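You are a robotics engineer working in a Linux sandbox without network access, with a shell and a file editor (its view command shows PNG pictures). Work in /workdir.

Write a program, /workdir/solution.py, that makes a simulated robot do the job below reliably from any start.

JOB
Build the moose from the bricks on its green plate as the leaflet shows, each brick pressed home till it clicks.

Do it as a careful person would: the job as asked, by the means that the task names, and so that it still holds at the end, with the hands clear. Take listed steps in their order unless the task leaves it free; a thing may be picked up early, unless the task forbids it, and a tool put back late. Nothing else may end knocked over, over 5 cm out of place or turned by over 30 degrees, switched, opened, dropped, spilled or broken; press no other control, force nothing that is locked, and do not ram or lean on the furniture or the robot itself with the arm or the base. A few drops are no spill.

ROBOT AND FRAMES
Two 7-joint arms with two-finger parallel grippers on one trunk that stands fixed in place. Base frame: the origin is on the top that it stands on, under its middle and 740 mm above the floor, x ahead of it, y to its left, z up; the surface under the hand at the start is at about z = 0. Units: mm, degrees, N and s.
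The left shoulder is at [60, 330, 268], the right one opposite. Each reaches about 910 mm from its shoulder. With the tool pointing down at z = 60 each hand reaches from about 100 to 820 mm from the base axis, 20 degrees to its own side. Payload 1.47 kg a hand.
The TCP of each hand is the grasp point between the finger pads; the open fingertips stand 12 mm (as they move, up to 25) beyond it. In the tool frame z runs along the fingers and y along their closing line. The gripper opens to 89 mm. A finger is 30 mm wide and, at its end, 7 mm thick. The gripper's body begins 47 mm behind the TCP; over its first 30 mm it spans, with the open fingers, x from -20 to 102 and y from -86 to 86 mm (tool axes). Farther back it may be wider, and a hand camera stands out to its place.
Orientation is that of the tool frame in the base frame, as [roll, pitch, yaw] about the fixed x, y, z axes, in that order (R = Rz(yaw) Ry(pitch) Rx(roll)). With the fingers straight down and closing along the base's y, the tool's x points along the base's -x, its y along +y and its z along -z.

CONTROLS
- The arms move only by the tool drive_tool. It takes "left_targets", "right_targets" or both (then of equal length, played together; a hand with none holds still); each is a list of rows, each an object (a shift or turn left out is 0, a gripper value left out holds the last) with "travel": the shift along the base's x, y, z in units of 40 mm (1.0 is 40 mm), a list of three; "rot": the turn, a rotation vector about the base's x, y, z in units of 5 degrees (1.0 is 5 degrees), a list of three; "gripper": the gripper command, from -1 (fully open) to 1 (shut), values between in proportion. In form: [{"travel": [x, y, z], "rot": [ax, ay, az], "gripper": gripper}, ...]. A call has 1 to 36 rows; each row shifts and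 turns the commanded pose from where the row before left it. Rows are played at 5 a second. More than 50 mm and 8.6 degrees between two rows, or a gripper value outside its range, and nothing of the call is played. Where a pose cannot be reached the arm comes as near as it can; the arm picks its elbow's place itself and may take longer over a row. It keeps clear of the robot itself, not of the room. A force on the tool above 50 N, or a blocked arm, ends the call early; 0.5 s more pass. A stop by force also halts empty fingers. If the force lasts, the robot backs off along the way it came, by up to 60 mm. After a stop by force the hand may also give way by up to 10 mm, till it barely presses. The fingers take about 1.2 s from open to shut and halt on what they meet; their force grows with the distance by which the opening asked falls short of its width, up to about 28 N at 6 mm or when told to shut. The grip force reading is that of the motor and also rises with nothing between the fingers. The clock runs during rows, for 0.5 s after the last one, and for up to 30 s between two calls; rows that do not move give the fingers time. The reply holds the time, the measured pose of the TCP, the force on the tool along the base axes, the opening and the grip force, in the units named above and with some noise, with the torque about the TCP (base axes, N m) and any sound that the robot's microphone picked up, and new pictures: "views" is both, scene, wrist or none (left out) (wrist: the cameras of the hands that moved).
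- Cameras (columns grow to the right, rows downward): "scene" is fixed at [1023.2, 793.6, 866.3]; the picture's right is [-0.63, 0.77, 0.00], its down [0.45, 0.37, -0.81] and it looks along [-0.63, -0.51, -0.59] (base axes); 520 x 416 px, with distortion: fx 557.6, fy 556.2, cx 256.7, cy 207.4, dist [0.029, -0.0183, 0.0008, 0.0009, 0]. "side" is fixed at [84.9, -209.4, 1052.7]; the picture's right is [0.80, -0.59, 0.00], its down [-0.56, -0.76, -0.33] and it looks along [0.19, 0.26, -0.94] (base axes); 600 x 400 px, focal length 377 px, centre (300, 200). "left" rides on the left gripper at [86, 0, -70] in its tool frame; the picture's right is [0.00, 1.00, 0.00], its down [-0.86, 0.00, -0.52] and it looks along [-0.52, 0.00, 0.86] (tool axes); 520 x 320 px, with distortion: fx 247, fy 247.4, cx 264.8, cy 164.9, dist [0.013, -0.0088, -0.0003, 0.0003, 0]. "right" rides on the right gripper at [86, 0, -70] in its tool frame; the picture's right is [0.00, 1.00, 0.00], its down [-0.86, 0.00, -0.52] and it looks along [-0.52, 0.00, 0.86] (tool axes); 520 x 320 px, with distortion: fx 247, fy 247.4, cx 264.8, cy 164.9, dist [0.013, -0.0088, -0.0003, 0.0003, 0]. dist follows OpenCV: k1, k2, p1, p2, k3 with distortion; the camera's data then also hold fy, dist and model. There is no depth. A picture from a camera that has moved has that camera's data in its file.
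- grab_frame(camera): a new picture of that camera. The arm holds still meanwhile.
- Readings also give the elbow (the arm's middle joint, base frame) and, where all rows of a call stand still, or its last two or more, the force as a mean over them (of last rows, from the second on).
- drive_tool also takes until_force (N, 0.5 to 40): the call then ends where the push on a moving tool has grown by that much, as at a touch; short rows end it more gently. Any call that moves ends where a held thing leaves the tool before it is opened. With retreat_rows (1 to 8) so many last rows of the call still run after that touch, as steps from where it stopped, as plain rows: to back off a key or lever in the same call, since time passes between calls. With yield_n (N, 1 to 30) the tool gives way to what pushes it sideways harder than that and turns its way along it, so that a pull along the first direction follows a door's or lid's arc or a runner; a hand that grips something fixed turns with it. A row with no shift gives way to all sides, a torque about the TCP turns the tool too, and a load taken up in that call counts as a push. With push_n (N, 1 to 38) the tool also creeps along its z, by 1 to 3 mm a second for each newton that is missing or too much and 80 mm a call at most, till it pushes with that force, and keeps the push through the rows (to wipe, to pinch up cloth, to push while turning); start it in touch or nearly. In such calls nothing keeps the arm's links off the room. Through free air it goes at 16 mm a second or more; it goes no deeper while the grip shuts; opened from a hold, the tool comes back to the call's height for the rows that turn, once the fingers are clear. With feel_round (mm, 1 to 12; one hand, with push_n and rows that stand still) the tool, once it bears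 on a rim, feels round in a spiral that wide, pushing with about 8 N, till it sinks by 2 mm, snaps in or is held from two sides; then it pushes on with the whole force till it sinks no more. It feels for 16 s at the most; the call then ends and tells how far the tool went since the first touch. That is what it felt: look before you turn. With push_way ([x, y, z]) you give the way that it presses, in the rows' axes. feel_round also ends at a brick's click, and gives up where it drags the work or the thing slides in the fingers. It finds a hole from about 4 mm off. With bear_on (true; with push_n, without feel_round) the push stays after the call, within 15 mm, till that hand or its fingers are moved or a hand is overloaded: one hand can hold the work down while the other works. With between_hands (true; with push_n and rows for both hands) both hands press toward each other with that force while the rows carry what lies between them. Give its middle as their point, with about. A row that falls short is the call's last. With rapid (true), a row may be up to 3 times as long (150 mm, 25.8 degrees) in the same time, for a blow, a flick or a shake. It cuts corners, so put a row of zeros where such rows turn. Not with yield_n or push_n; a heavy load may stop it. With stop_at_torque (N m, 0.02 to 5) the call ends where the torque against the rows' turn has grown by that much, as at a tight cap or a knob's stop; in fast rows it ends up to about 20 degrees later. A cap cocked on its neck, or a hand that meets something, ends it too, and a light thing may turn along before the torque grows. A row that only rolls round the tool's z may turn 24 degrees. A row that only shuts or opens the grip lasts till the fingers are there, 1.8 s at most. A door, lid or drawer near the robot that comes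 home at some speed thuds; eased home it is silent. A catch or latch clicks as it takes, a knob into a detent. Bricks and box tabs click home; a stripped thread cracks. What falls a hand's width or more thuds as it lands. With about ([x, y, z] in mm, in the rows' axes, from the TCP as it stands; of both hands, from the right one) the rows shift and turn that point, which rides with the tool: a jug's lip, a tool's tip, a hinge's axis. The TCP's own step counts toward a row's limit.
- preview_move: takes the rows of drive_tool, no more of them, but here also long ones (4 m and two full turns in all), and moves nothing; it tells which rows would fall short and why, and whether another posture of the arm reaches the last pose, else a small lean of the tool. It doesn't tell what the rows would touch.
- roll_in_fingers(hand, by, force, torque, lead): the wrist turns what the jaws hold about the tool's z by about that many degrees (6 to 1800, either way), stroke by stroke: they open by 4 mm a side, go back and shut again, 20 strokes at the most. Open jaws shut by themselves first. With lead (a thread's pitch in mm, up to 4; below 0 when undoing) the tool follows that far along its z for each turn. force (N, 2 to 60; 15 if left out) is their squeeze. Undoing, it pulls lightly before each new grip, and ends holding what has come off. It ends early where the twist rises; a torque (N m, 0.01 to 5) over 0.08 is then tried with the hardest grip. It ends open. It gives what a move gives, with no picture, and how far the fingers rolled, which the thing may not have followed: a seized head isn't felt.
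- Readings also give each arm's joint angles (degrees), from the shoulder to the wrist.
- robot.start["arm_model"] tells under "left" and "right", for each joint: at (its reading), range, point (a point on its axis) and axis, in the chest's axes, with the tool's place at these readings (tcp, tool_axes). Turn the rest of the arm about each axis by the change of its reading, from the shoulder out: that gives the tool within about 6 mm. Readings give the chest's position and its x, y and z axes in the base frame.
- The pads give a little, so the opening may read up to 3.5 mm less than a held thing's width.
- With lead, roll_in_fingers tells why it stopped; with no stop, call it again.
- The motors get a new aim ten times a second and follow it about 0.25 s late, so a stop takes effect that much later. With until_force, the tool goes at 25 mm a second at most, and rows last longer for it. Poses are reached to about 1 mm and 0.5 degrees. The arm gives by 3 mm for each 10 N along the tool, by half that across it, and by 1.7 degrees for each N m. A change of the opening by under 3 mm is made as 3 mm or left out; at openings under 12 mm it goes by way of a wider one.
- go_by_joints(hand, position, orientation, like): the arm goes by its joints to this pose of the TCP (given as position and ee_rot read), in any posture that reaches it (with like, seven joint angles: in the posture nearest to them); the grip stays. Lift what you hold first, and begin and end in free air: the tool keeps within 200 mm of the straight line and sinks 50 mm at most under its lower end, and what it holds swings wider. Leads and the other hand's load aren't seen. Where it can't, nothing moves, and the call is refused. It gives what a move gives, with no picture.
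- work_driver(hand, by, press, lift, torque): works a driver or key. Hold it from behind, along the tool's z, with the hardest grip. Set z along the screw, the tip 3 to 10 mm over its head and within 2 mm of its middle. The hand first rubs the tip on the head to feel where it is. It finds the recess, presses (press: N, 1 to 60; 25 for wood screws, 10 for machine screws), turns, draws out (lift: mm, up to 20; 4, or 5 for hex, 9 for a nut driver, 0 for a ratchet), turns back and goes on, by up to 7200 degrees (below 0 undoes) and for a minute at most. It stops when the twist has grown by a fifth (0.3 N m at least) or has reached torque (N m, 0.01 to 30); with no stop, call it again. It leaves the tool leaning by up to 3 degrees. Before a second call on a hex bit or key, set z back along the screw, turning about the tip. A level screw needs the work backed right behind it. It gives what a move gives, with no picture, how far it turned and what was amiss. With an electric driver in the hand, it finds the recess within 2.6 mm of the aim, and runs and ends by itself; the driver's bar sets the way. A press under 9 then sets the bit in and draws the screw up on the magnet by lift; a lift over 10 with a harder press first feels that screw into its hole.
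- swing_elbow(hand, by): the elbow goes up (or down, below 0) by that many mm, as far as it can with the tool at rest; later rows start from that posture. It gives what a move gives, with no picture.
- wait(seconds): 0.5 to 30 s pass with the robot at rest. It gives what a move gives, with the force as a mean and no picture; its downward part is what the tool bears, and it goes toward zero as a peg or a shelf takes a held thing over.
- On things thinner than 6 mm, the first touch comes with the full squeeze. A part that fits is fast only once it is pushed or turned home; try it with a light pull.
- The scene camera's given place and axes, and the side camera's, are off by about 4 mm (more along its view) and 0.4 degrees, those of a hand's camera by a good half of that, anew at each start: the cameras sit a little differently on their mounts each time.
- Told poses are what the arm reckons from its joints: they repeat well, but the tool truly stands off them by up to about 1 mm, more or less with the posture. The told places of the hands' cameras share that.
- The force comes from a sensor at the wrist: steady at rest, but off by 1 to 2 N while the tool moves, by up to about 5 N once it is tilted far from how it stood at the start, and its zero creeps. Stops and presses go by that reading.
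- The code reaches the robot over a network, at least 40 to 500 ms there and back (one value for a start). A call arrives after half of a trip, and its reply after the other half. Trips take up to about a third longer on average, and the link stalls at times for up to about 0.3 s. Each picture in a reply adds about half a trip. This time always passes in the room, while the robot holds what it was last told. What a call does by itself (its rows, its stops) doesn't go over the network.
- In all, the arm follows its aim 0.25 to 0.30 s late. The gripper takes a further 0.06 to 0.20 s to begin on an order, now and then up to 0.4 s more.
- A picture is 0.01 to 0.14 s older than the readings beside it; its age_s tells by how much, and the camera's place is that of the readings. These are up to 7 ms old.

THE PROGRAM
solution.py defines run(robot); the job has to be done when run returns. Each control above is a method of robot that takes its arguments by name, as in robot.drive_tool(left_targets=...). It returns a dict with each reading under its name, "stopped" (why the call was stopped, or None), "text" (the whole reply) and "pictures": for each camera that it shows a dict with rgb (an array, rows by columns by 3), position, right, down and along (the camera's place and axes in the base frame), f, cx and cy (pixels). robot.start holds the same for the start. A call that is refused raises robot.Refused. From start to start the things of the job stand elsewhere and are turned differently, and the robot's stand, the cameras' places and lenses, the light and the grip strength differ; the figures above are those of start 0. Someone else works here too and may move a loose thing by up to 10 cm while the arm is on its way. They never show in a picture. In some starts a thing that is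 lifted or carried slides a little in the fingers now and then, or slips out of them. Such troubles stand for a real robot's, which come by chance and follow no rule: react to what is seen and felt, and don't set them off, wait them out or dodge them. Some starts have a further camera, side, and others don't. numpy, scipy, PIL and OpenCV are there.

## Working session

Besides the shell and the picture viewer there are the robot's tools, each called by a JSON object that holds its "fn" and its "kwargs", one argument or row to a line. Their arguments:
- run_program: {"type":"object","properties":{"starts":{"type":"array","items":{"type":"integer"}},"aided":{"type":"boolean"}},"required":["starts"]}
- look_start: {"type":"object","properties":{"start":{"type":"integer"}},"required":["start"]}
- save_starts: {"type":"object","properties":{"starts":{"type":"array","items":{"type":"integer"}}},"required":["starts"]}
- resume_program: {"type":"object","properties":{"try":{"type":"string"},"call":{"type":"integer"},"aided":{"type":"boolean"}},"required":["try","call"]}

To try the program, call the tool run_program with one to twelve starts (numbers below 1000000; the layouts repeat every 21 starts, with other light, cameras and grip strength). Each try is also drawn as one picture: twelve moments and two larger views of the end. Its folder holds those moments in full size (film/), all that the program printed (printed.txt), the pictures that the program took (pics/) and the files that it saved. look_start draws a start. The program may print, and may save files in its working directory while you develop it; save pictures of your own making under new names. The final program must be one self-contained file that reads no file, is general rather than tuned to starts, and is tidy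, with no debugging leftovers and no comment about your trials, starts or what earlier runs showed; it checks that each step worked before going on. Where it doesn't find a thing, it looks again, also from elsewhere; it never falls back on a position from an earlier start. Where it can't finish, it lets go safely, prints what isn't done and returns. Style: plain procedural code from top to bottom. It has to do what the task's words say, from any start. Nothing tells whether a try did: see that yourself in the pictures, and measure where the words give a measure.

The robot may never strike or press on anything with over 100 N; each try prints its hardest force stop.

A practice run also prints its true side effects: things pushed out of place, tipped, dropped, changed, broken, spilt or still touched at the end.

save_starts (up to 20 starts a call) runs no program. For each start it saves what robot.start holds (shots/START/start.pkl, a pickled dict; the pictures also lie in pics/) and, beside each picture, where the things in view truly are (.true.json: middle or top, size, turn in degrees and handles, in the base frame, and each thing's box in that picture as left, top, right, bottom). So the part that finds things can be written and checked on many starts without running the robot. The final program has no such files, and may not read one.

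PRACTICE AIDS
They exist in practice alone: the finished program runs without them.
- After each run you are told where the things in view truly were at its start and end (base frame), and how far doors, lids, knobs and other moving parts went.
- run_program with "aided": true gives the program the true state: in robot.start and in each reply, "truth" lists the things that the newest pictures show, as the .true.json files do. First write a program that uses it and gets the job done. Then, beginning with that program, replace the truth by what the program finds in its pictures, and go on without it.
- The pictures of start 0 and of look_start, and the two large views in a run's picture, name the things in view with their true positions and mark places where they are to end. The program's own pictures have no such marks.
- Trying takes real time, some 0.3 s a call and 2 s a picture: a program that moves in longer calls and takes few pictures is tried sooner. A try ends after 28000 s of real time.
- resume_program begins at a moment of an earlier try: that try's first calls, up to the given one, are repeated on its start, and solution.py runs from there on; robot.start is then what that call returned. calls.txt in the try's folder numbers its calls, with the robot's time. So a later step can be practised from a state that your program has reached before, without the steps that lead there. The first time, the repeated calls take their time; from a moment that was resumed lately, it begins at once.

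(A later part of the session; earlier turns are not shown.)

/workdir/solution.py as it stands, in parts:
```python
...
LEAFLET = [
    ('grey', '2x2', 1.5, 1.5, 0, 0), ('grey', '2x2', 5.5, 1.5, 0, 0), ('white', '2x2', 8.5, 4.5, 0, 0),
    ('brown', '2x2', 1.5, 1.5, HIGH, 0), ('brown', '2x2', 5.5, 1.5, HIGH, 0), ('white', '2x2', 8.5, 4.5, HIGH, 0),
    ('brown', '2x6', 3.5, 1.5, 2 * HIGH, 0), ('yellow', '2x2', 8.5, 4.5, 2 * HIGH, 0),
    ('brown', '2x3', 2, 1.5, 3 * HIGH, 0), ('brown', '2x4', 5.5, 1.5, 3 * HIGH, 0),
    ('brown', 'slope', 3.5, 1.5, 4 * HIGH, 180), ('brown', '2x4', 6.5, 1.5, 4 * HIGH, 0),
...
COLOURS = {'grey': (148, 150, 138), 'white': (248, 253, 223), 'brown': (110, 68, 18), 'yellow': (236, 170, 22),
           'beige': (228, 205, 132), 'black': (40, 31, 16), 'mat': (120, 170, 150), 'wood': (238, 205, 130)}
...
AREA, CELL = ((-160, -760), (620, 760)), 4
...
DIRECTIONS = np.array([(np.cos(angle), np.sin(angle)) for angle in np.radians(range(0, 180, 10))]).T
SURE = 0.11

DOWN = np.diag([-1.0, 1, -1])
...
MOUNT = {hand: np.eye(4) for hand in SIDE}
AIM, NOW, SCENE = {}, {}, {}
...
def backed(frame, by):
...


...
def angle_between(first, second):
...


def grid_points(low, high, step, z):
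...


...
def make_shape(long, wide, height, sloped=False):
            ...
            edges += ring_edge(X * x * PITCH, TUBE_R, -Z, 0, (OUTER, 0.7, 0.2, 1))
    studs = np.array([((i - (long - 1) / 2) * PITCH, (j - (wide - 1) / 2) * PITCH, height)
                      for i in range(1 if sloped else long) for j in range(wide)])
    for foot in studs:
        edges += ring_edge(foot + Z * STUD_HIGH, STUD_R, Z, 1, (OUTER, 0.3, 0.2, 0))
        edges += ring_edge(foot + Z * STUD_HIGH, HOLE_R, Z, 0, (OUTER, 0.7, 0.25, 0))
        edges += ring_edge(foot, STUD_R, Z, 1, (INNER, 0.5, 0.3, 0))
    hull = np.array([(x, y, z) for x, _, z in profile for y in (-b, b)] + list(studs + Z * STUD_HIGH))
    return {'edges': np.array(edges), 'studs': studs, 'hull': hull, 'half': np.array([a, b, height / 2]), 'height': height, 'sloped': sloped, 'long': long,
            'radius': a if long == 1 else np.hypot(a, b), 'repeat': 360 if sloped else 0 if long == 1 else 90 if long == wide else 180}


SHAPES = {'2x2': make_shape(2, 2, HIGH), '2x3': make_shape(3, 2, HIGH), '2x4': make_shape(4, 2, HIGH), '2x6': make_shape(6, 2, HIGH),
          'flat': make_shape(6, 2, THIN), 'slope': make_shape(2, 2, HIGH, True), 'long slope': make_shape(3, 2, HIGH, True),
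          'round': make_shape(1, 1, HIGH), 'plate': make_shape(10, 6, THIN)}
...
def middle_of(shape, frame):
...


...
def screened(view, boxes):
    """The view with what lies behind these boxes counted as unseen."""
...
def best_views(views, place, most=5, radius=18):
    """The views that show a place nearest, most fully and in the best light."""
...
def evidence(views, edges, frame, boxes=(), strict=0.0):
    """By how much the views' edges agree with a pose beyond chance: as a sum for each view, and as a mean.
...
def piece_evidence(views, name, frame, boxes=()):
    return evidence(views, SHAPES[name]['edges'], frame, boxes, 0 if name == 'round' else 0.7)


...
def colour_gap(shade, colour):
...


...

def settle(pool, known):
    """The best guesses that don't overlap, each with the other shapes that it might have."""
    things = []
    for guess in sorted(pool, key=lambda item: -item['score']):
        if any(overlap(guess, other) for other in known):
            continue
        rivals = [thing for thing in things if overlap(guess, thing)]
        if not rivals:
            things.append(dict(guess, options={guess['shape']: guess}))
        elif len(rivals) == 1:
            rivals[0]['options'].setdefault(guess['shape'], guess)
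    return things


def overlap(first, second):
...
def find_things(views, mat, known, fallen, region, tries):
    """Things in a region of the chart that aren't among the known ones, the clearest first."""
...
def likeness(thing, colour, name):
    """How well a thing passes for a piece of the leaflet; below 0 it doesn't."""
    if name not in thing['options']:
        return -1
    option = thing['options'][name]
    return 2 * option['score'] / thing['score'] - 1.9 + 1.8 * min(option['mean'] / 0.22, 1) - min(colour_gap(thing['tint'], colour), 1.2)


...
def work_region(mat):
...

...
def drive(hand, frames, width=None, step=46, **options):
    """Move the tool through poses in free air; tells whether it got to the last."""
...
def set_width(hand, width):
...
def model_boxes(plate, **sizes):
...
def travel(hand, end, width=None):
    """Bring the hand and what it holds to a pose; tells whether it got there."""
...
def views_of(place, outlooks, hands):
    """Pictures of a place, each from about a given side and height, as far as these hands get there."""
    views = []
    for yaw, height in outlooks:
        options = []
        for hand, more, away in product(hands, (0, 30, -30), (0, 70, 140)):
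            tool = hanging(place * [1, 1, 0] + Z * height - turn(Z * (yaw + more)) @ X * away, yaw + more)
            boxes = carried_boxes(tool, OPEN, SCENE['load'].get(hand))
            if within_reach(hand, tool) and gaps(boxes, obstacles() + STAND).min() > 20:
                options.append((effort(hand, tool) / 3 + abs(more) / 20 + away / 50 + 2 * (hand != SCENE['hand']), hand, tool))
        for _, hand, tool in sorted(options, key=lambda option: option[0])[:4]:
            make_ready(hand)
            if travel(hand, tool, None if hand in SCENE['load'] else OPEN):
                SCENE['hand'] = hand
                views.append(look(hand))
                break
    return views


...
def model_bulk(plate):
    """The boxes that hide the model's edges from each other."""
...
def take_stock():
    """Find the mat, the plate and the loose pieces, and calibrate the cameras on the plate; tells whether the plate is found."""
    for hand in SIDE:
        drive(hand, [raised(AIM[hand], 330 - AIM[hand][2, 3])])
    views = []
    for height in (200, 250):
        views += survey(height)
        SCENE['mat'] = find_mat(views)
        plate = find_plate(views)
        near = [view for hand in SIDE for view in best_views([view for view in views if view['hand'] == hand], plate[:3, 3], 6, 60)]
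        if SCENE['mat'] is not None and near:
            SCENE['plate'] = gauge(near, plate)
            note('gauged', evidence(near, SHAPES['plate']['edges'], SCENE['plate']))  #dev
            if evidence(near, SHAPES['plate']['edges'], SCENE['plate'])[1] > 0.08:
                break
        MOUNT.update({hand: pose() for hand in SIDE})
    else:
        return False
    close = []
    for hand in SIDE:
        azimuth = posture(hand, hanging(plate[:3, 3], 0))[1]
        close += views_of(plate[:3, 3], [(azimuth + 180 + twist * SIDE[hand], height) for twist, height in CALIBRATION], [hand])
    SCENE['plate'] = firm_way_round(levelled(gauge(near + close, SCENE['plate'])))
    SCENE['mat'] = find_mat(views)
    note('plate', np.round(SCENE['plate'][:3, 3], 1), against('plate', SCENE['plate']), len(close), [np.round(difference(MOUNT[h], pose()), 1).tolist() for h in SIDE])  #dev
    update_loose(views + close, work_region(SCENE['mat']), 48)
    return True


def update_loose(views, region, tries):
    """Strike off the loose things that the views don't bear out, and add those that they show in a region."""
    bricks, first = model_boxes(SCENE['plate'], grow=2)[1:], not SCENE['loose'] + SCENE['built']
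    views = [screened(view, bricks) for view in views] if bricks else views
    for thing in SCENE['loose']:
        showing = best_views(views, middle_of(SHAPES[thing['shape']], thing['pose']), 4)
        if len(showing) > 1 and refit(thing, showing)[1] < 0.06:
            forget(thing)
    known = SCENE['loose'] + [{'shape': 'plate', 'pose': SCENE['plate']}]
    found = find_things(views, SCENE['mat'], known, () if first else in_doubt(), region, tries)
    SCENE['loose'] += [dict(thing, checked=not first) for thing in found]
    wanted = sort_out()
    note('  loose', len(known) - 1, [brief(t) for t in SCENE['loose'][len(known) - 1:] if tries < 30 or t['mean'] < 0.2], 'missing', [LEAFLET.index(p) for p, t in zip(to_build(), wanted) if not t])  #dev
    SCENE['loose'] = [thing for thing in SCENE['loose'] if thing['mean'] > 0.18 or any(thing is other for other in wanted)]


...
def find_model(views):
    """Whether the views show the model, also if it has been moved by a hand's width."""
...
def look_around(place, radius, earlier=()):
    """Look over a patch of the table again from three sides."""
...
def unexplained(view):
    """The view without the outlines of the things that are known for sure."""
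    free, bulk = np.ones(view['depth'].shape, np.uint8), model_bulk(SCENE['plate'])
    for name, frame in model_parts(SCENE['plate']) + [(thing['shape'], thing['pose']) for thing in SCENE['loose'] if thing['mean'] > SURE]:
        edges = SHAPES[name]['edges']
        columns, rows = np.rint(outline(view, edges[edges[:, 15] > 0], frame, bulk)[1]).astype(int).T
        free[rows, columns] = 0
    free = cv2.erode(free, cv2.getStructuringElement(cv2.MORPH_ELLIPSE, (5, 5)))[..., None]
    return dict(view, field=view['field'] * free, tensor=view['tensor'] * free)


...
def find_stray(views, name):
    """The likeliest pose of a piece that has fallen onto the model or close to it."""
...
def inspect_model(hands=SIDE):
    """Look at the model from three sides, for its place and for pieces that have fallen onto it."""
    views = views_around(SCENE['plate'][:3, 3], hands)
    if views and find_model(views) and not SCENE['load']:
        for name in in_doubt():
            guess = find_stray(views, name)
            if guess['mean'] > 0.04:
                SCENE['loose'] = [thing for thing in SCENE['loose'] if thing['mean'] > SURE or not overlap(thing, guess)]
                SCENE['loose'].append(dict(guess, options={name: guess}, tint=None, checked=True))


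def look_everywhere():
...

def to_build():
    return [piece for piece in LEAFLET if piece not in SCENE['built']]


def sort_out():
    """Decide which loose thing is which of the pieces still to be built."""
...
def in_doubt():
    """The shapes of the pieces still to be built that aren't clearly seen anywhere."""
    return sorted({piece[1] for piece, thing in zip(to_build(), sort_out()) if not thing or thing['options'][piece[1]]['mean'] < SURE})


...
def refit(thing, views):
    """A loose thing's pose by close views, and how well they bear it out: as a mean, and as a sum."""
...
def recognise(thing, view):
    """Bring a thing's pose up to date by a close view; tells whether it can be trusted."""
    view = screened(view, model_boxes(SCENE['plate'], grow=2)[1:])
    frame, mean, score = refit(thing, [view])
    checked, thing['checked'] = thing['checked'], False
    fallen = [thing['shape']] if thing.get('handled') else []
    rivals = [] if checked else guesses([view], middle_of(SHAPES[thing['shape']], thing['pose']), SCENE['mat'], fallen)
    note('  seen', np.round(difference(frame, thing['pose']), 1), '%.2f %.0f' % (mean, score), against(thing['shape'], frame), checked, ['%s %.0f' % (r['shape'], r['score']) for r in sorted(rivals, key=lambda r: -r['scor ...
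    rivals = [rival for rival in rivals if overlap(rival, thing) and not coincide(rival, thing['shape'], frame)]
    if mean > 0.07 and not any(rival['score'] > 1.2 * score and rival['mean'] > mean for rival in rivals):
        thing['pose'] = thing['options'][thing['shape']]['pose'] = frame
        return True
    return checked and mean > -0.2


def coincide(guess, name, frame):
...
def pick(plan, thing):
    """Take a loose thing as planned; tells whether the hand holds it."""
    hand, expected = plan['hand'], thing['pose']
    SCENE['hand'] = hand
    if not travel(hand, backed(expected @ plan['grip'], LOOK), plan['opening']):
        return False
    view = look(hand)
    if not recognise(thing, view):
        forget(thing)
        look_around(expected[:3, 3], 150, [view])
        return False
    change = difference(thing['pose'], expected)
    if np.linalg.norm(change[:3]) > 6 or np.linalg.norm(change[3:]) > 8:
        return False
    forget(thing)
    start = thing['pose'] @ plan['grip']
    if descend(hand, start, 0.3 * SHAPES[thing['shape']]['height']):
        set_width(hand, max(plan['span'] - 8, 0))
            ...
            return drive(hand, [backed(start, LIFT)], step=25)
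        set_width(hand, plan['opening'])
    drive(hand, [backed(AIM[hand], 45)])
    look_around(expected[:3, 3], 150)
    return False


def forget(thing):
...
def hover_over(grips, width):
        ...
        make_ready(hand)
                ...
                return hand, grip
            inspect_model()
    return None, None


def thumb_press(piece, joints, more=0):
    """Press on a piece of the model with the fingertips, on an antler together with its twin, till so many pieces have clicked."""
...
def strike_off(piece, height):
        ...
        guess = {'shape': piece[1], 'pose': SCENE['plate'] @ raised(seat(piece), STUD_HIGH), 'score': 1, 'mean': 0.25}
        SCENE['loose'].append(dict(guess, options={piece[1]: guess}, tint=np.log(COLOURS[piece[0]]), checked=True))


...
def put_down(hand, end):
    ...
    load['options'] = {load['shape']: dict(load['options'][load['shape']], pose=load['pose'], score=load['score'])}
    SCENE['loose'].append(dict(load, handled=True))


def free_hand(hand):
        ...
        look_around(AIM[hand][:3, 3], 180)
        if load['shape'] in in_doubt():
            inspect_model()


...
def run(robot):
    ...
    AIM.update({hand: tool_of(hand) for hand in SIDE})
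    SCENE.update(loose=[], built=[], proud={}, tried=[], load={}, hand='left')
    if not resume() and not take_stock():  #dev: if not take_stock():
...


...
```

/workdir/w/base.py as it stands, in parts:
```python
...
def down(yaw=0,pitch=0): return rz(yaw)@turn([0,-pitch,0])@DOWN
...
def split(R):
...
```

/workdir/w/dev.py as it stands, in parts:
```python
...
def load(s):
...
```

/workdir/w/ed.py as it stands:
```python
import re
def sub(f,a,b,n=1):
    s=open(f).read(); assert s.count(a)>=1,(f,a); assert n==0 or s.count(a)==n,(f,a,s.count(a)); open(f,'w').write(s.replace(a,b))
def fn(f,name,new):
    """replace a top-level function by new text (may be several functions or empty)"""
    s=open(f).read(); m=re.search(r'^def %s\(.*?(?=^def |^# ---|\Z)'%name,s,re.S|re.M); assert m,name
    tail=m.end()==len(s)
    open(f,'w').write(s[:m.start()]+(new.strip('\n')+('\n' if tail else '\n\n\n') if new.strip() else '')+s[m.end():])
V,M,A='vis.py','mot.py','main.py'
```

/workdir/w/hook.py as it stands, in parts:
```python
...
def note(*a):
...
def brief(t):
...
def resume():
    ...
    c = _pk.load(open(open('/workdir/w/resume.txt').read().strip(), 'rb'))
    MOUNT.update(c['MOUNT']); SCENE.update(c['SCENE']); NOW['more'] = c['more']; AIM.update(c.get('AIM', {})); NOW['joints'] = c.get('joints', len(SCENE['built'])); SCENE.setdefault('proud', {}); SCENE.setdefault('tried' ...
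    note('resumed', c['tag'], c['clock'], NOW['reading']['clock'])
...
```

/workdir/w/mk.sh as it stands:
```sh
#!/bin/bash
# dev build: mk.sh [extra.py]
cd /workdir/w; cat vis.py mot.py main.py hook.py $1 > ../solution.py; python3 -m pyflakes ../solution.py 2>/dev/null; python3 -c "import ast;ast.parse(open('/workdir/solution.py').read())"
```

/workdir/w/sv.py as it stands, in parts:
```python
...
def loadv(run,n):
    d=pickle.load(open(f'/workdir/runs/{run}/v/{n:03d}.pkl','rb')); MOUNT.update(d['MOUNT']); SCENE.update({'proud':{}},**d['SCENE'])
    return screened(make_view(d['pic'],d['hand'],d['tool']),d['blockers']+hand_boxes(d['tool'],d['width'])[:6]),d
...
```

```bash
cd /workdir/w && ls ../runs | tr '\n' ' ' | cut -c1-900; du -sh ../runs; df -h /workdir | tail -1; cat > t43.py <<'E'
import pickle,glob,sys,numpy as np
for run in sys.argv[1:]:
    fs=sorted(glob.glob(run+'/v/*.pkl')); k=36; out=[]; seen=[]
    D=[{a:b for a,b in pickle.load(open(f,'rb')).items() if a in('tool','width','truth')} for f in fs]
    while k<len(D)-2:
        if all(abs(D[j]['tool'][2,3]-190)<2 or abs(D[j]['tool'][2,3]-240)<2 for j in (k,k+1,k+2)) and D[k]['width']>80:
            T=[t for j in (k,k+1,k+2) for t in D[j]['truth'] or [] if 'tilt' in t and (t['tilt']>8 and 'leaflet' not in t['name'] and t['centre'][2]<60 or 25<t['centre'][2]<40 and 17<t['foot_top_z'][0]<22)]
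            T=[t for t in T if all(np.linalg.norm(np.subtract(t['centre'],c))>6 for c in seen)]
            if T: out.append((k,T[0]['name'][:18],np.round(T[0]['centre']).astype(int).tolist(),round(T[0]['tilt']))); seen+=[t['centre'] for t in T]
            k+=3
        else: k+=1
    if out: print(run[8:],out)
E
python3 t43.py ../runs/01[5-9]* ../runs/02*
```

```text
003_start0 004_start0 005_start2 006_start2 007_start1 008_start1 009_start0 009_start1 009_start10 009_start11 009_start2 009_start3 009_start4 009_start5 009_start6 009_start7 009_start8 009_start9 010_start12 010_start13 010_start14 010_start15 010_start16 010_start17 010_start18 010_start19 010_start20 011_start13 012_start13 013_start13 014_start13 015_start13 016_start0 016_start1 016_start13 016_start2 016_start3 016_start5 016_start6 016_start7 017_start1 017_start10 017_start11 017_start13 017_start16 017_start2 017_start20 017_start3 017_start5 017_start7 017_start8 017_start9 018_start10 018_start42 018_start43 018_start44 018_start45 018_start46 018_start47 018_start48 018_start49 018_start50 018_start53 018_start62 019_start10 019_start13 019_start42 019_start44 019_start47 019_start49 020_start51 020_start54 020_start55 020_start56 020_start57 020_start58 020_start59 020_st
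4.4G	../runs
/dev/vda        252G  6.3G   75G   8% /
016_start2 [(52, 'brown two-by-three', [313, 425, 18], 13)]
016_start5 [(90, 'beige two-by-six b', [314, -118, 57], 96)]
017_start13 [(78, 'white two-by-two b', [453, 18, 25], 90), (82, 'brown two-by-four ', [365, -257, 21], 180), (90, 'grey two-by-two br', [304, -293, 21], 180), (94, 'yellow two-by-two ', [306, -194, 25], 90)]
017_start2 [(49, 'brown two-by-three', [313, 425, 18], 13), (64, 'white two-by-two b', [313, -4, 31], 0), (76, 'white two-by-two b', [473, 92, 25], 90), (80, 'brown two-by-two b', [399, -54, 21], 180)]
017_start3 [(55, 'grey two-by-two br', [187, 520, 17], 21), (63, 'brown two-by-two s', [374, 233, 15], 140), (71, 'white two-by-two b', [353, 67, 31], 0)]
017_start5 [(41, 'grey two-by-two br', [186, -357, 17], 23), (85, 'brown two-by-two s', [347, 230, 25], 90), (93, 'brown two-by-two b', [258, 236, 21], 180), (97, 'white two-by-two b', [249, -95, 31], 0)]
017_start7 [(47, 'brown two-by-six b', [180, 396, 18], 9), (58, 'grey two-by-two br', [360, 90, 35], 90), (62, 'brown two-by-four ', [326, -99, 21], 180)]
017_start8 [(40, 'white two-by-two b', [398, 420, 17], 26)]
018_start43 [(40, 'brown two-by-three', [136, 197, 17], 21)]
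018_start44 [(51, 'brown two-by-three', [313, 425, 18], 13)]
018_start45 [(37, 'brown two-by-two b', [187, 202, 17], 17)]
018_start48 [(46, 'yellow two-by-two ', [183, 14, 16], 20)]
018_start50 [(41, 'white two-by-two b', [398, 420, 17], 25)]
018_start53 [(37, 'brown two-by-three', [245, 420, 18], 16)]
018_start62 [(58, 'brown two-by-two s', [419, 447, 17], 25)]
019_start47 [(38, 'grey two-by-two br', [186, -357, 17], 23)]
020_start54 [(50, 'brown two-by-two s', [426, 418, 19], 20)]
020_start55 [(62, 'beige two-by-six b', [193, -73, 13], 9)]
020_start57 [(51, 'white two-by-two b', [251, -74, 34], 12)]
020_start58 [(58, 'yellow two-by-two ', [129, 103, 16], 17)]
020_start59 [(51, 'brown two-by-two b', [186, 387, 17], 16)]
020_start60 [(40, 'brown two-by-four ', [183, -5, 18], 10), (137, 'green base plate', [0, 566, -708], 141)]
020_start74 [(37, 'brown two-by-three', [245, 420, 18], 16)]
020_start83 [(37, 'yellow two-by-two ', [194, 212, 19], 21)]
021_start63 [(40, 'grey two-by-two br', [182, -285, 16], 20)]
021_start64 [(40, 'brown two-by-three', [136, 197, 17], 21), (69, 'brown two-by-three', [332, 94, 21], 180), (97, 'black two-by-three', [345, -327, 33], 90)]
021_start65 [(40, 'brown two-by-three', [313, 425, 18], 13)]
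021_start66 [(53, 'brown two-by-two b', [187, 202, 17], 16)]
021_start71 [(49, 'white two-by-two b', [398, 420, 17], 26)]
021_start73 [(66, 'brown two-by-two b', [353, 166, 25], 90), (71, 'brown two-by-two b', [351, 186, 21], 180)]
021_start81 [(37, 'brown two-by-four ', [183, -5, 18], 10)]
```

```bash
cd /workdir/w && (python3 t33.py 017_start2:64:ls 017_start3:63:l 017_start3:71:ls 017_start5:85:l 017_start5:97:ls 017_start7:58:ls > o1.txt 2>&1 & python3 t33.py 020_start57:51:ls 021_start63:40:l 021_start64:69:l 021_start64:97:l 021_start73:66:ls 017_start13:82:l > o2.txt 2>&1; wait; cat o1.txt o2.txt | cut -c1-260)
```

```text
017_start2:64:ls built 6 plate [302.  27.   9.] doubt ['2x2'] [('white two-by-two brick', [313.0, -4.0, 31.0], 0)] []
       loose 12 [('2x2', [189, 197, 15], 95, 0.15), ('round', [209, 33, 12], 79, 0.08), ('round', [191, -117, 12], 80, 0.07), ('round', [192, -134, 17], 84, 0.04)] missing []
    10.5s doubt ['2x2']
       model [-0.3  0.2 -2.5  0.4  0.3 -0.1] 0.07 -0.03 v-1 err [-0.0, -0.7, -2.2] -0.1
       stray [('2x2', [314, -5, 31], 3, 0.4, 35), ('2x2', [314, -5, 31], 3, 0.4, 35)]
    16.9s
017_start3:63:l built 6 plate [347. 127.   9.] doubt ['2x2', '2x4', 'slope'] [('brown two-by-two sloped brick', [374.0, 233.0, 15.0], 140)] []
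       loose 9 [('2x3', [334, 334, 19], 0, 0.45), ('slope', [371, 233, 17], 138, 0.46), ('2x2', [429, 99, 19], 0, 0.45), ('round', [400, 156, 17], 90, 0.2)] missing [11]
    14.1s doubt ['2x4']
017_start3:71:ls built 6 plate [347. 127.   9.] doubt ['2x2', '2x4', 'slope'] [('white two-by-two brick', [353.0, 67.0, 31.0], 0), ('brown two-by-two sloped brick', [374.0, 233.0, 15.0], 140)] []
       loose 8 [('2x4', [157, 15, 10], 0, 0.47), ('2x2', [251, -95, 19], 0, 0.56), ('2x2', [429, 102, 19], 0, 0.51), ('round', [426, 202, 19], 0, 0.28), ('2x2', [398, 152, 25], 90, 0.16), ('slope', [370, 234, 19], 0, 0.3)] missing []
    17.2s doubt []
       model [-0.7  0.8  0.1  0.7  0.6 -0.5] -0.02 -0.05 v-1 err [-0.7, 0.4, 0.4] -0.7
    9.8s
017_start5:85:l built 5 plate [310. -85.   9.] doubt ['2x2', '2x4', 'slope'] [('brown two-by-two sloped brick', [347.0, 230.0, 25.0], 90)] []
       loose 11 [('slope', [349, 228, 25], 90, 0.37)] missing [11, 12]
    24.7s doubt ['2x2', '2x4']
017_start5:97:ls built 5 plate [310. -85.   9.] doubt ['2x2', '2x4', 'slope'] [('brown two-by-two brick', [258.0, 236.0, 21.0], 180), ('white two-by-two brick', [249.0, -95.0, 31.0], 0), ('brown two-by-two sloped brick', [347.0, 230.0, 25.0], 90)] []
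       loose 10 [('2x4', [349, -247, 19], 0, 0.49), ('2x2', [340, -136, 25], 90, 0.25), ('slope', [185, -3, 14], 128, 0.07)] missing [12]
    17.9s doubt ['2x2', 'slope']
       model [ 0.4 -0.3 -0.9  0.4 -0.1  0.3] 0.02 -0.06 v-1 err [0.7, -0.1, -0.6] -0.3
       stray [('2x2', [249, -95, 29], 1, 0.43, 55), ('2x2', [250, -95, 29], 1, 0.43, 54)]
       stray [('slope', [250, -95, 30], 1, 0.23, 24), ('slope', [249, -95, 29], 178, 0.17, 22)]
    15.1s
017_start7:58:ls built 6 plate [344.  26.   9.] doubt ['2x2'] [('grey two-by-two brick', [360.0, 90.0, 35.0], 90)] []
       loose 11 [('long slope', [175, 190, 10], 18, 0.2), ('flat', [150, 226, 3], 0, 0.05), ('round', [194, -87, 18], 80, 0.12)] missing [1, 11]
    14.0s doubt ['2x2', '2x4']
       model [ 0.1 -0.1 -2.  -0.  -0.2 -0.2] -0.00 -0.09 v-1 err [-0.1, -0.4, -1.7] -0.3
       stray [('2x2', [359, 91, 36], 89, 0.22, 16), ('2x2', [321, 37, 37], 86, 0.2, 11)]
       stray [('2x4', [321, 54, 36], 86, 0.05, 7), ('2x4', [320, 58, 43], 86, 0.01, 1)]
    14.9s
020_start57:51:ls built 3 plate [ 194. -112.    9.] doubt [] [('white two-by-two brick', [251.0, -74.0, 34.0], 12)] []
       loose 16 [('round', [211, -52, 8], 90, 0.1), ('round', [190, -57, 13], 107, 0.07), ('round', [152, 89, 10], 0, 0.05), ('round', [188, -169, 13], 102, 0.06)] missing []
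    13.1s doubt []
       model [-0.6 -0.5 -0.9 -0.  -0.1 -0.5] 0.26 0.02 v-1 err [-0.0, -0.5, -0.6] 0.4
    0.8s
021_start63:40:l built 1 plate [356. -45.   9.] doubt [] [] [('round', [198, 196, 19], 0, 0.2)]
       loose 18 [] missing []
    4.5s doubt []
021_start64:69:l built 8 plate [ 299. -122.    9.] doubt ['2x3'] [('brown two-by-three brick', [332.0, 94.0, 21.0], 180)] []
       loose 10 [('2x3', [332, 94, 23], 180, 0.35), ('round', [189, -7, 19], 0, 0.15), ('round', [137, 50, 17], 90, 0.12)] missing []
    8.9s doubt []
021_start64:97:l built 13 plate [ 298. -123.    9.] doubt ['long slope'] [('black two-by-three sloped brick', [345.0, -327.0, 33.0], 90)] []
       loose 5 [('long slope', [345, -325, 33], 90, 0.21), ('round', [142, -342, 11], 82, 0.05)] missing []
    11.5s doubt []
021_start73:66:ls built 12 plate [298. -22.   9.] doubt ['2x2'] [('brown two-by-two brick', [353.0, 166.0, 25.0], 90)] []
       loose 6 [('2x2', [352, 164, 25], 90, 0.18)] missing []
    5.5s doubt []
       model [ 0.1 -0.6 -1.  -0.1  0.1 -0.2] 0.26 0.04 v-1 err [-0.1, -1.4, -0.7] -0.1
    0.5s
017_start13:82:l built 5 plate [347. -74.   9.] doubt ['2x2', '2x4'] [('white two-by-two brick', [453.0, 18.0, 25.0], 90), ('brown two-by-four brick', [365.0, -257.0, 21.0], 180)] []
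       loose 12 [('2x4', [365, -257, 23], 180, 0.36), ('round', [404, -66, 17], 90, 0.19)] missing [5]
    10.8s doubt ['2x2']
```

```bash
cd /workdir/w && cat > e3.py <<'E'
from ed import *
sub(V,"SURE = 0.11\n","SURE = 0.18\n")
sub(V,"things.append(dict(guess, options={guess['shape']: guess}))","things.append(new_thing(guess))")
sub(V,'''def settle(pool, known):''','''def new_thing(guess, shade=None):
    """A loose thing: checked while it was last seen from several sides, handled once it has been set down."""
    return dict(guess, options={guess['shape']: guess}, tint=shade, sure=guess['mean'] > SURE, checked=True, handled=False)


def settle(pool, known):''')
sub(V,"""    return 2 * option['score'] / thing['score'] - 1.9 + 1.8 * min(option['mean'] / 0.22, 1) - min(colour_gap(thing['tint'], colour), 1.2)""",
"""    clearness = 1.8 * min(option['mean'] / 0.22, 1) + 0.8 * thing['sure']
    return 2 * option['score'] / thing['score'] - 1.9 + clearness - min(colour_gap(thing['tint'], colour), 1.2)""")
fn(A,'update_loose','''
def credible(guess):
    """Each time that a place has turned out empty, it takes more to believe in a thing there."""
    middle = middle_of(SHAPES[guess['shape']], guess['pose'])
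    return guess['mean'] > min(0.04 + 0.07 * sum(np.linalg.norm(place - middle) < 15 for place in SCENE['empty']), 0.25)


def update_loose(views, region, tries):
    """Strike off the loose things that the views don't bear out, and add those that they show in a region."""
    bricks, first = model_boxes(SCENE['plate'], grow=2)[1:], not SCENE['loose'] + SCENE['built']
    views = [screened(view, bricks) for view in views] if bricks else views
    for thing in SCENE['loose']:
        showing = best_views(views, middle_of(SHAPES[thing['shape']], thing['pose']), 4)
        if len(showing) > 1 and refit(thing, showing)[1] < 0.05:
            forget(thing)
    known = SCENE['loose'] + [{'shape': 'plate', 'pose': SCENE['plate']}]
    SCENE['loose'] += filter(credible, find_things(views, SCENE['mat'], known, () if first else in_doubt(), region, tries))
    wanted = sort_out()
    note('  loose', len(known) - 1, [brief(t) for t in SCENE['loose'][len(known) - 1:] if (tries < 30 or t['mean'] < 0.16) and (t['sure'] or any(t is o for o in wanted))], 'missing', [LEAFLET.index(p) for p, t in zip(to_build(), wanted) if not t])  #dev
    SCENE['loose'] = [thing for thing in SCENE['loose'] if thing['sure'] or any(thing is other for other in wanted)]
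    for thing in SCENE['loose'] if first else []:
        thing.update(sure=True, checked=False)
''')
sub(A,"for thing in SCENE['loose'] if thing['mean'] > SURE]:","for thing in SCENE['loose'] if thing['sure']]:")
sub(A,"""            if guess['mean'] > 0.04:
                SCENE['loose'] = [thing for thing in SCENE['loose'] if thing['mean'] > SURE or not overlap(thing, guess)]
                SCENE['loose'].append(dict(guess, options={name: guess}, tint=None, checked=True))
""","""            if credible(guess):
                SCENE['loose'] = [thing for thing in SCENE['loose'] if thing['sure'] or not overlap(thing, guess)] + [new_thing(guess)]
""")
sub(A,"if not thing or thing['options'][piece[1]]['mean'] < SURE})","if not (thing and thing['sure'])})")
sub(A,'''def to_build():''','''def hunt(name):
    """Look for a piece that isn't clearly seen anywhere: on the model, then all over the table."""
    if name in in_doubt():
        inspect_model()
    if name in in_doubt():
        look_everywhere()


def to_build():''')
sub(A,"thing.get('handled')","thing['handled']")
sub(A,"return checked and mean > -0.2","return checked and mean > -0.2 * thing['sure']")
sub(A,"""        forget(thing)
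        look_around(expected[:3, 3], 150, [view])""","""        forget(thing)
        SCENE['empty'].append(middle)
        look_around(middle, 150, [view])""")
sub(A,"""    SCENE['hand'] = hand
    if not travel(hand, backed(expected""","""    SCENE['hand'], middle = hand, middle_of(SHAPES[thing['shape']], expected)
    if not travel(hand, backed(expected""")
sub(A,"""        set_width(hand, plan['opening'])
    drive(hand, [backed(AIM[hand], 45)])
    look_around(expected[:3, 3], 150)""","""        SCENE['empty'].append(middle)
        set_width(hand, plan['opening'])
    drive(hand, [backed(AIM[hand], 45)])
    look_around(middle, 150)""")
sub(A,"""        SCENE['loose'].append(dict(guess, options={piece[1]: guess}, tint=np.log(COLOURS[piece[0]]), checked=True))""",
"""        SCENE['loose'].append(new_thing(guess, np.log(COLOURS[piece[0]])))""")
sub(A,"""        if load['shape'] in in_doubt():
            inspect_model()
""","""        hunt(load['shape'])
""")
sub(A,"dict(load, handled=True)","dict(load, sure=True, handled=True)")
sub(A,"""        inspect_model()
    piece, thing = to_build()[0], sort_out()[0]
    if thing is None:
        look_everywhere()
        return False""","""        hunt(to_build()[0][1])
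    piece, thing = to_build()[0], sort_out()[0]
    if thing is None:
        return False""")
sub(A,"tried=[], load={}","tried=[], empty=[], load={}")
sub('hook.py',"[t.setdefault('checked', False) for t in SCENE['loose']]","SCENE.setdefault('empty', []); [(t.setdefault('checked', False), t.setdefault('sure', True), t.setdefault('handled', False)) for t in SCENE['loose']]")
sub('sv.py',"SCENE.update({'proud':{}},**d['SCENE'])","SCENE.update({'proud':{},'empty':[]},**d['SCENE']); [(t.setdefault('sure', True), t.setdefault('handled', False)) for t in SCENE['loose']]")
E
python3 e3.py && ./mk.sh && cat > t44.py <<'E'
# phantom levels in triples: strays near the model, rounds on the table
from sv import *
import solution as S, glob
S.note=lambda *a: None
for run in sys.argv[1:]:
    run=run.split('/')[-1]; fs=sorted(glob.glob(f'/workdir/runs/{run}/v/*.pkl')); k=36; done=0
    D=[{a:b for a,b in pickle.load(open(f,'rb')).items() if a in('tool','width')} for f in fs]
    while k<len(D)-2 and done<3:
        if all(abs(D[j]['tool'][2,3]-190)<2 or abs(D[j]['tool'][2,3]-240)<2 for j in (k,k+1,k+2)):
            vs=[loadv(run,j)[0] for j in (k,k+1,k+2)]; place=np.median([v['tool'][:3,3] for v in vs],0)
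            if np.linalg.norm((place-SCENE['plate'][:3,3])[:2])<20:
                find_model(vs); G=[find_stray(vs,n) for n in ('2x2','slope','round')]; done+=1
                print(run[4:],k,'stray',len(SCENE['built']),[brief(g)[1:] for g in G],'%.2f'%evidence([unexplained(v) for v in vs],SHAPES['round']['edges'],G[2]['pose'],model_bulk(SCENE['plate']),.7)[1],flush=True)
            elif D[k]['width']>80 and done<1:
                done+=1; bricks=model_boxes(SCENE['plate'],grow=2)[1:]; vs=[screened(v,bricks) for v in vs] if bricks else vs
                cells=grid_points(*AREA,CELL,0)
                F=find_things(vs,SCENE['mat'],SCENE['loose']+[{'shape':'plate','pose':SCENE['plate']}],(),work_region(SCENE['mat'])&(np.linalg.norm((cells-place)[...,:2],axis=-1)<170),10)
                def sc(t,fit):
                    b=best_views(vs,middle_of(SHAPES['round'],t['pose']),4)
                    if not b: return None
                    f=refit(t,b)[0] if fit else t['pose']
                    return (len(b),round(angle_between(f[:3,2],Z)),*[round(float(evidence(b,SHAPES['round']['edges'],f,(),s)[1]),2) for s in (0,.7)])
                print(run[4:],k,'ph',[sc(t,0) for t in F if t['shape']=='round' and t['mean']>.08],'true',[sc(t,1) for t in SCENE['loose'] if t['shape']=='round' and np.linalg.norm((t['pose'][:3,3]-place)[:2])<200],'other',[brief(t) for t in F if t['shape']!='round' and t['mean']<.25],flush=True)
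            k+=3
        else: k+=1
E
(timeout 560 python3 t44.py ../runs/020* > o1.txt 2>&1 & timeout 560 python3 t44.py ../runs/021* > o2.txt 2>&1; wait; cat o1.txt o2.txt | cut -c1-250)
```

```text
start54 50 ph [(2, 90, 0.03, -0.09)] true [(2, 0, 0.11, 0.05), (2, 0, 0.29, 0.18)] other [('2x2', [244, -35, 19], 0, 0.24)]
start55 62 ph [] true [] other []
start57 41 ph [] true [] other []
start57 51 stray 3 [([206, -181, 30], 83, -0.1), ([206, -181, 29], 83, -0.1), ([207, -49, 29], 84, -0.02)] -0.26
start57 61 stray 4 [([206, -184, 31], 83, -0.1), ([207, -48, 28], 79, -0.08), ([209, -52, 20], 80, -0.02)] -0.25
start58 58 stray 6 [([338, -228, 25], 90, -0.23), ([258, -322, 38], 83, -0.19), ([325, -171, 17], 90, -0.03)] -0.14
start59 51 ph [] true [(1, 0, 0.52, 0.43), (2, 0, 0.38, 0.26)] other []
start60 40 ph [] true [] other []
start60 137 stray 11 [([349, -14, 25], 90, -0.2), ([312, 66, 22], 124, -0.27), ([345, -10, 29], 86, 0.14)] -0.28
start60 141 stray 11 [([346, -12, 25], 90, -0.03), ([297, -137, 30], 85, -0.13), ([344, -9, 29], 87, 0.1)] -0.33
start61 37 ph [] true [(2, 0, 0.46, 0.4), (3, 0, 0.39, 0.3)] other []
start67 69 stray 14 [([262, 104, 25], 90, -0.17), ([261, 104, 30], 84, -0.13), ([367, 39, 18], 16, 0.04)] -0.03
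start67 104 stray 16 [([323, 118, 34], 90, -0.07), ([257, 104, 25], 90, -0.17), ([303, 131, 17], 90, 0.09)] -0.10
start67 109 stray 15 [([320, 121, 25], 90, 0.04), ([254, 106, 25], 90, -0.14), ([303, 132, 17], 90, 0.08)] -0.07
start74 37 ph [] true [] other []
start74 73 stray 6 [([279, 63, 29], 92, -0.1), ([259, -35, 25], 90, -0.11), ([311, 44, 30], 89, 0.03)] -0.16
start83 37 ph [] true [] other []
start63 40 stray 1 [([391, -20, 25], 90, -0.27), ([391, -20, 25], 90, -0.26), ([427, -56, 21], 165, -0.08)] -0.12
start64 40 ph [] true [] other []
start65 40 ph [] true [(2, 0, 0.44, 0.36)] other []
start66 53 ph [(3, 86, 0.08, -0.02)] true [(3, 0, 0.13, 0.1)] other []
start68 60 ph [] true [] other []
start69 76 ph [] true [] other []
start71 49 ph [(2, 83, 0.09, 0.01), (3, 81, 0.09, 0.06)] true [(3, 0, 0.36, 0.27)] other []
start73 66 ph [] true [] other []
start73 95 stray 14 [([296, 18, 28], 85, -0.14), ([240, -53, 25], 82, -0.1), ([301, 38, 32], 176, 0.08)] -0.03
start78 39 stray 1 [([195, -60, 24], 75, -0.12), ([195, -60, 25], 76, -0.13), ([193, -53, 17], 77, 0.07)] -0.14
start78 54 stray 3 [([256, -172, 25], 90, -0.16), ([256, -172, 25], 90, -0.18), ([365, -123, 17], 77, -0.04)] -0.10
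start81 37 ph [] true [(2, 0, 0.51, 0.44), (2, 0, 0.35, 0.25)] other [('2x2', [213, 68, 19], 0, 0.24)]
start88 59 ph [] true [] other []
```

```bash
cd /workdir/w && cat > e4.py <<'E'
from ed import *
sub(V,"boxes, 0 if name == 'round' else 0.7)","boxes, 0.7)")
sub(V,"""    return {'edges': np.array(edges), 'studs': studs, 'hull': hull, 'half': np.array([a, b, height / 2]), 'height': height, 'sloped': sloped, 'long': long,
            'radius'""","""    edges = np.array(edges)
    edges[:, 14] -= 0.07 * (long == 1)
    return {'edges': edges, 'studs': studs, 'hull': hull, 'half': np.array([a, b, height / 2]), 'height': height, 'sloped': sloped, 'long': long,
            'radius'""")
E
python3 e4.py && ./mk.sh && cat > t45.py <<'E'
from sv import *
import solution as S, glob, time
buf=[]; S.note=lambda *a: buf.append(' '.join(map(str,a)))
for run in sys.argv[1:]:
    run=run.split('/')[-1]; t0=time.time()
    cp=pickle.load(open(sorted(glob.glob(f'/workdir/runs/{run}/cp/*step*'))[0],'rb'))
    L=[loadv(run,n) for n in range(37)]; views=[v for v,d in L if d['clock']<=cp['clock']]; MOUNT.update(cp['MOUNT']); SCENE.update(cp['SCENE'])
    old=SCENE['loose']; [t.update(sure=True) for t in old]; old=sort_out(); SCENE['loose']=[]; buf.clear()
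    update_loose(views,work_region(SCENE['mat']),48); new=sort_out()
    diff=[(p[:2],t and brief(t)) for p,t in zip(LEAFLET,new) if not t or not any(o and q[:2]==p[:2] and (coincide(t,o['shape'],o['pose']) or p[1]=='round' and np.linalg.norm(t['pose'][:3,3]-o['pose'][:3,3])<3) for q,o in zip(LEAFLET,old))]
    print(run,len(SCENE['loose']),buf[0][10:],'DIFF' if diff else '',diff or '',int(time.time()-t0),flush=True)
E
(timeout 570 python3 t45.py ../runs/020* > o1.txt 2>&1 & timeout 570 python3 t45.py ../runs/021* > o2.txt 2>&1; wait; cat o1.txt o2.txt | cut -c1-250)
```

```text
020_start51 19 [] missing []   54
020_start54 19 [] missing []   57
020_start55 19 [] missing []   50
020_start56 19 [] missing []   66
020_start57 19 [] missing []   49
020_start58 19 [] missing []   50
020_start59 19 [] missing []   53
020_start60 19 [] missing []   58
020_start61 19 [] missing []   52
020_start67 19 [('round', [245, 478, 8], 90, 0.1)] missing []   59
021_start63 19 [] missing []   52
021_start64 19 [] missing []   52
021_start65 19 [('slope', [68, -156, 10], 0, 0.12)] missing []   56
021_start66 19 [] missing []   53
021_start68 19 [] missing []   51
021_start69 19 [] missing []   60
021_start70 19 [] missing []   52
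021_start71 19 [] missing []   52
021_start73 19 [('2x2', [-11, 235, 10], 0, 0.13)] missing [] DIFF [(('brown', 'slope'), ('slope', [408, 326, 19], 0, 0.33)), (('brown', '2x2'), ('2x2', [-11, 235, 10], 0, 0.13))] 46
021_start78 19 [] missing []   46
```

```bash
cd /workdir/runs && grep -v -E "^  (seen|model|load|bearing)" 020_start60/log.txt | sed -n '18,200p' | cut -c1-150 | awk 'NR<16 || NR>62' | head -60
```

```text
  loose 17 [('2x2', [355, -174, 9], 1.0, 0.47)] missing []
1 grey 2x2 [ 447. -220. 9.] right -2.9 t 255.8 554
  shut 23.7 0.1 [ 0.4 -1. 0.1]
  loose 17 [('2x2', [494, -148, 9], 1.0, 0.54), ('flat', [555, -161, 0], 1.0, 0.13)] missing []
1 grey 2x2 [ 355. -174. 9.] right -2.6 t 295.4 588
  push 2.5/10 0.3/10 CLICK at [ 0.2 -0.1] drift [0.1 0.5] [-0.8 1. ]
2 white 2x2 [ 494. -148. 9.] right -2.4 t 326.7 636
  push 2.6/10 0.3/11 CLICK at [0.2 0.3] drift [0.2 0.5] [-0.6 -0.7]
3 brown 2x2 [ 207. -102. 9.] right -1.5 t 350.2 678
  push 1.1/8 0.2/15 CLICK at [ 0.8 -0.3] drift [0.7 0.3] [-0.9 -2.4]
4 brown 2x2 [457. 26. 9.] right -1.8 t 375.6 723
  push 1.9/9 0.3/16 CLICK at [0.6 0.2] drift [0.6 0.3] [-2.2 -2.8]
5 white 2x2 [374. 168. 9.] left -1.6 t 407.4 773
  push 1.7/11 0.0/12 CLICK at [0.5 0.1] drift [ 0. -0.5] [-0.4 0.6]
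6 brown 2x6 [80. 72. 0.] right 0.3 t 442.5 824
  sought [-51.9 -4.7 -0.3 -0.4 -0.1 85.6] [-0.2 -0.2 -0.2 -0.19 -0.19 -0.2 -0.22 -0.22 -0.15 -0.17 -0.21 -0.21] v147
  sought [-50. -6.7 0.4 -0.1 0. 91.9] [-0.19 -0.19 -0.19 -0.19 -0.19 -0.21 -0.23 -0.22 -0.16 -0.21 -0.21 -0.22] v150
11 brown 2x4 [345. 184. 9.] left -1.6 t 1257.5 2261
  loose 8 [] missing []
   no l [ 181 138 32 -109 0 0 0] 0 row 9: meet the robot's body; short by 19.0 mm and 0.0 
11 brown 2x4 [-81. 448. 0.] None t 1283.5 2285
  move 2x4 left [289 132 27 -14 -26 -14 0] 0 [354. 190. 36.] 1283.5
  loose 6 [] missing [11, 16]
  sought [ 61.4 -130.6 0.3 -0.1 0.1 -81.8] [-0.22 -0.21 -0.22 -0.22 -0.18 -0.17 -0.17 -0.18 -0.18 -0.19 -0.18 -0.18] v186
  loose 6 [('2x4', [80, 439, 0], 1.0, 0.14)] missing [11, 16]
END built 11 joints 6 clock 1410.0 real 2412 cpu 205 MB 283
```

```bash
cd /workdir/w && python3 - <<'E'
import pickle,glob,numpy as np
seen={}
for n in range(28):
    d=pickle.load(open(f'../runs/021_start73/v/{n:03d}.pkl','rb'))
    for t in d['truth']:
        if 'brown two-by-two' in t['name']: seen[t['name'],tuple(np.round(t['centre'][:2]).tolist())]=1
print(list(seen))
E
ls ../runs/021_start66/cp | tail -12; tail -3 ../runs/021_start66/calls.txt | cut -c1-200
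```

```text
[('brown two-by-two brick', (307.0, 163.0)), ('brown two-by-two brick', (152.0, 38.0)), ('brown two-by-two sloped brick', (408.0, 326.0)), ('brown two-by-two brick', (-11.0, 235.0))]
00934.1_step14.pkl
00957.4_press14.pkl
00986.4_step15.pkl
01010.2_press15.pkl
01038.3_step16.pkl
01073.0_press16.pkl
01115.5_step17.pkl
01141.4_press17.pkl
01161.0_step18.pkl
01184.7_step18.pkl
01204.6_press18.pkl
01259.2_step19.pkl
706 1279.5 s preview_move
707 1283.3 s drive_tool
708 1285.2 s go_by_joints
```

```bash
cd /workdir/w && grep -n -E " 10(3[5-9]|40)\.[0-9] s" ../runs/021_start66/calls.txt; echo /workdir/runs/021_start66/cp/01038.3_step16.pkl > resume.txt
```

```text
549:549 1035.5 s drive_tool
550:550 1036.9 s drive_tool
551:551 1038.3 s drive_tool
552:552 1038.8 s preview_move
```

{"fn": "resume_program", "kwargs": {
  "try": "021_start66",
  "call": 551,
  "aided": true
}}

```text
start 66: the program ran to its end; ended at 1269 s after 139 calls; force stops 0; side effects: none; picture: runs/022_start66/film.png
truly, at the start (base frame, mm): green base plate middle [348.0, 127.0, 14.0], turned 91.0 degrees; grey two-by-two brick middle [187.0, 520.0, 17.0], turned -178.0 degrees; grey two-by-two brick middle [115.0, 142.0, 12.0], turned -136.0 degrees; white two-by-two brick middle [359.0, -34.0, 21.0], turned -77.0 degrees; brown two-by-two brick middle [452.0, 27.0, 21.0], turned -52.0 degrees; brown two-by-two brick middle [256.0, 129.0, 21.0], turned 170.0 degrees; white two-by-two brick middle [440.0, 523.0, 21.0], turned 93.0 degrees; brown two-by-six brick middle [291.0, 426.0, 21.0], turned 59.0 degrees; yellow two-by-two brick middle [214.0, 407.0, 21.0], turned 91.0 degrees; brown two-by-three brick middle [344.0, 333.0, 21.0], turned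 -11.0 degrees; brown two-by-four brick middle [153.0, 16.0, 12.0], turned -31.0 degrees; brown two-by-two sloped brick middle [384.0, 557.0, 21.0], turned 64.0 degrees; brown two-by-four brick middle [395.0, -106.0, 21.0], turned 29.0 degrees; brown two-by-two brick middle [187.0, 202.0, 17.0], turned -122.0 degrees; black two-by-three sloped brick middle [451.0, -187.0, 21.0], turned 100.0 degrees; beige two-by-six building plate middle [335.0, -262.0, 14.0], turned -179.0 degrees
truly, at the end (base frame, mm): green base plate middle [340.0, 129.0, 14.0], turned 92.0 degrees; grey two-by-two brick middle [357.0, 82.0, 27.0], turned -178.0 degrees; grey two-by-two brick middle [355.0, 146.0, 27.0], turned -88.0 degrees; white two-by-two brick middle [306.0, 192.0, 27.0], turned -88.0 degrees; brown two-by-two brick middle [357.0, 82.0, 46.0], turned -88.0 degrees; brown two-by-two brick middle [355.0, 146.0, 46.0], turned -178.0 degrees; white two-by-two brick middle [306.0, 192.0, 46.0], turned 92.0 degrees; brown two-by-six brick middle [356.0, 114.0, 66.0], turned -88.0 degrees; yellow two-by-two brick middle [306.0, 192.0, 66.0], turned 92.0 degrees; brown two-by-three brick middle [357.0, 90.0, 85.0], turned -88.0 degrees; brown two-by-four brick middle [355.0, 162.0, 104.0], turned -88.0 degrees; brown two-by-two sloped brick middle [356.0, 114.0, 104.0], turned -88.0 degrees; brown two-by-four brick middle [355.0, 146.0, 85.0], turned 92.0 degrees; brown two-by-two brick middle [355.0, 146.0, 123.0], turned -88.0 degrees; black two-by-three sloped brick middle [354.0, 186.0, 123.0], turned 92.0 degrees; beige two-by-six building plate middle [355.0, 146.0, 136.0], turned -178.0 degrees
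END built 19 joints 19 clock 1268.6 real 3384 cpu 8 MB 133
```

```bash
cd /workdir/runs; grep -v -E "^  (seen|model)" 022_start66/log.txt | cut -c1-220
```

```text
resumed step 1038.3 1038.3
16 beige slope [401. 407. 9.] left -1.8 t 1050.3 2729
  load [ 0.3 -0.3 -0.1 -0. 2.1 -0. ] 0.45
  push 4.2/2.7 at [2.9 0.6] drift [ 0.1 -0.7] [-0.6 0.6]
  load [ 0.2 0.2 -0.1 0. 0.3 -0. ] 0.40
  bearing [ 2.6 -0.4 4.2 -0.1 -0.2 -0.2] [ 0. 0.3 0. 0. 0. -0. ]
  push 3.4/0.6 3.3/2.6 3.0/4.3 at [-0.4 -0. ] drift [-0.1 0.3] [0.7 1. ]
   ['heard: click, click']
  push 2.7/7/-0.10 2.0/13/-0.16 1.4/16/-0.07 -0.6/18/0.04 -1.1/24/-0.19 CLICK, CLICK at [-0.3 0.3] drift [0.3 0.1] [-1.5 0.8]
17 beige round [128. 452. 0.] None t 1112.6 2913
  move round left [195 55 30 -15 -10 11 0] 0 [352. 320. 39.] 1112.6
  shut 15.7 19.2 [-0.2 0.7 0.4]
17 beige round [345. 320. 9.] left -2.7 t 1138.5 2987
  load [-0.2 0.1 -0.1 0. 0.2 0. ] 0.52
  push 4.1/2.9 at [ 3.1 -0.2] drift [0.5 0.4] [-0.6 0.7]
  load [ 0.2 0.2 0. 0. -0.2 0. ] 0.13
  bearing [ 3.2 -1.5 4.2 0.2 -0.3 -0. ] [ 0.4 0.3 -0.1 0. -0. 0. ]
  push 3.7/0.3 3.2/2.0 1.0/3.5 0.6/4.0 at [-0.2 0.1] drift [-0.6 0.4] [0.7 0.4]
18 beige round [97. 77. 0.] right 0.5 t 1183.8 3133
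  shut 15.7 19.9 [-0.2 -0.3 0.7]
  load [-0.1 -0. -0.1 -0. 0.2 0. ] 0.39
  push 4.3/2.9 at [2.8 0.2] drift [-0.2 0. ] [ 0.1 -0.8]
  load [-0.9 -0.2 -0.2 -0. 0.4 0. ] 0.38
  bearing [ 1.2 1.1 4.2 -0.2 -0.2 -0.2] [-1.3 -0.3 0.1 -0. 0. -0. ]
  push 3.4/0.4 3.0/3.0 2.4/3.7 1.2/3.9 0.8/3.7 at [-0.5 0.3] drift [-0.7 -0.2] [-0.5 1.2]
   ['heard: click, click']
  push 1.2/-0/0.03 0.9/4/0.03 -0.1/7/0.00 CLICK, CLICK at [-0.3 -0.5] drift [-0.3 -0.3] [ 0.2 -0.6]
  push 1.7/-0/-0.02 0.1/2/-0.06 -0.5/9/0.06 -0.6/9/-0.01 -0.9/12/0.03 -1.1/14/0.03 at [-1. -0.3] drift [-0.8 -0.2] [-0.3 -1.7]
END built 19 joints 19 clock 1268.6 real 3384 cpu 8 MB 133
```

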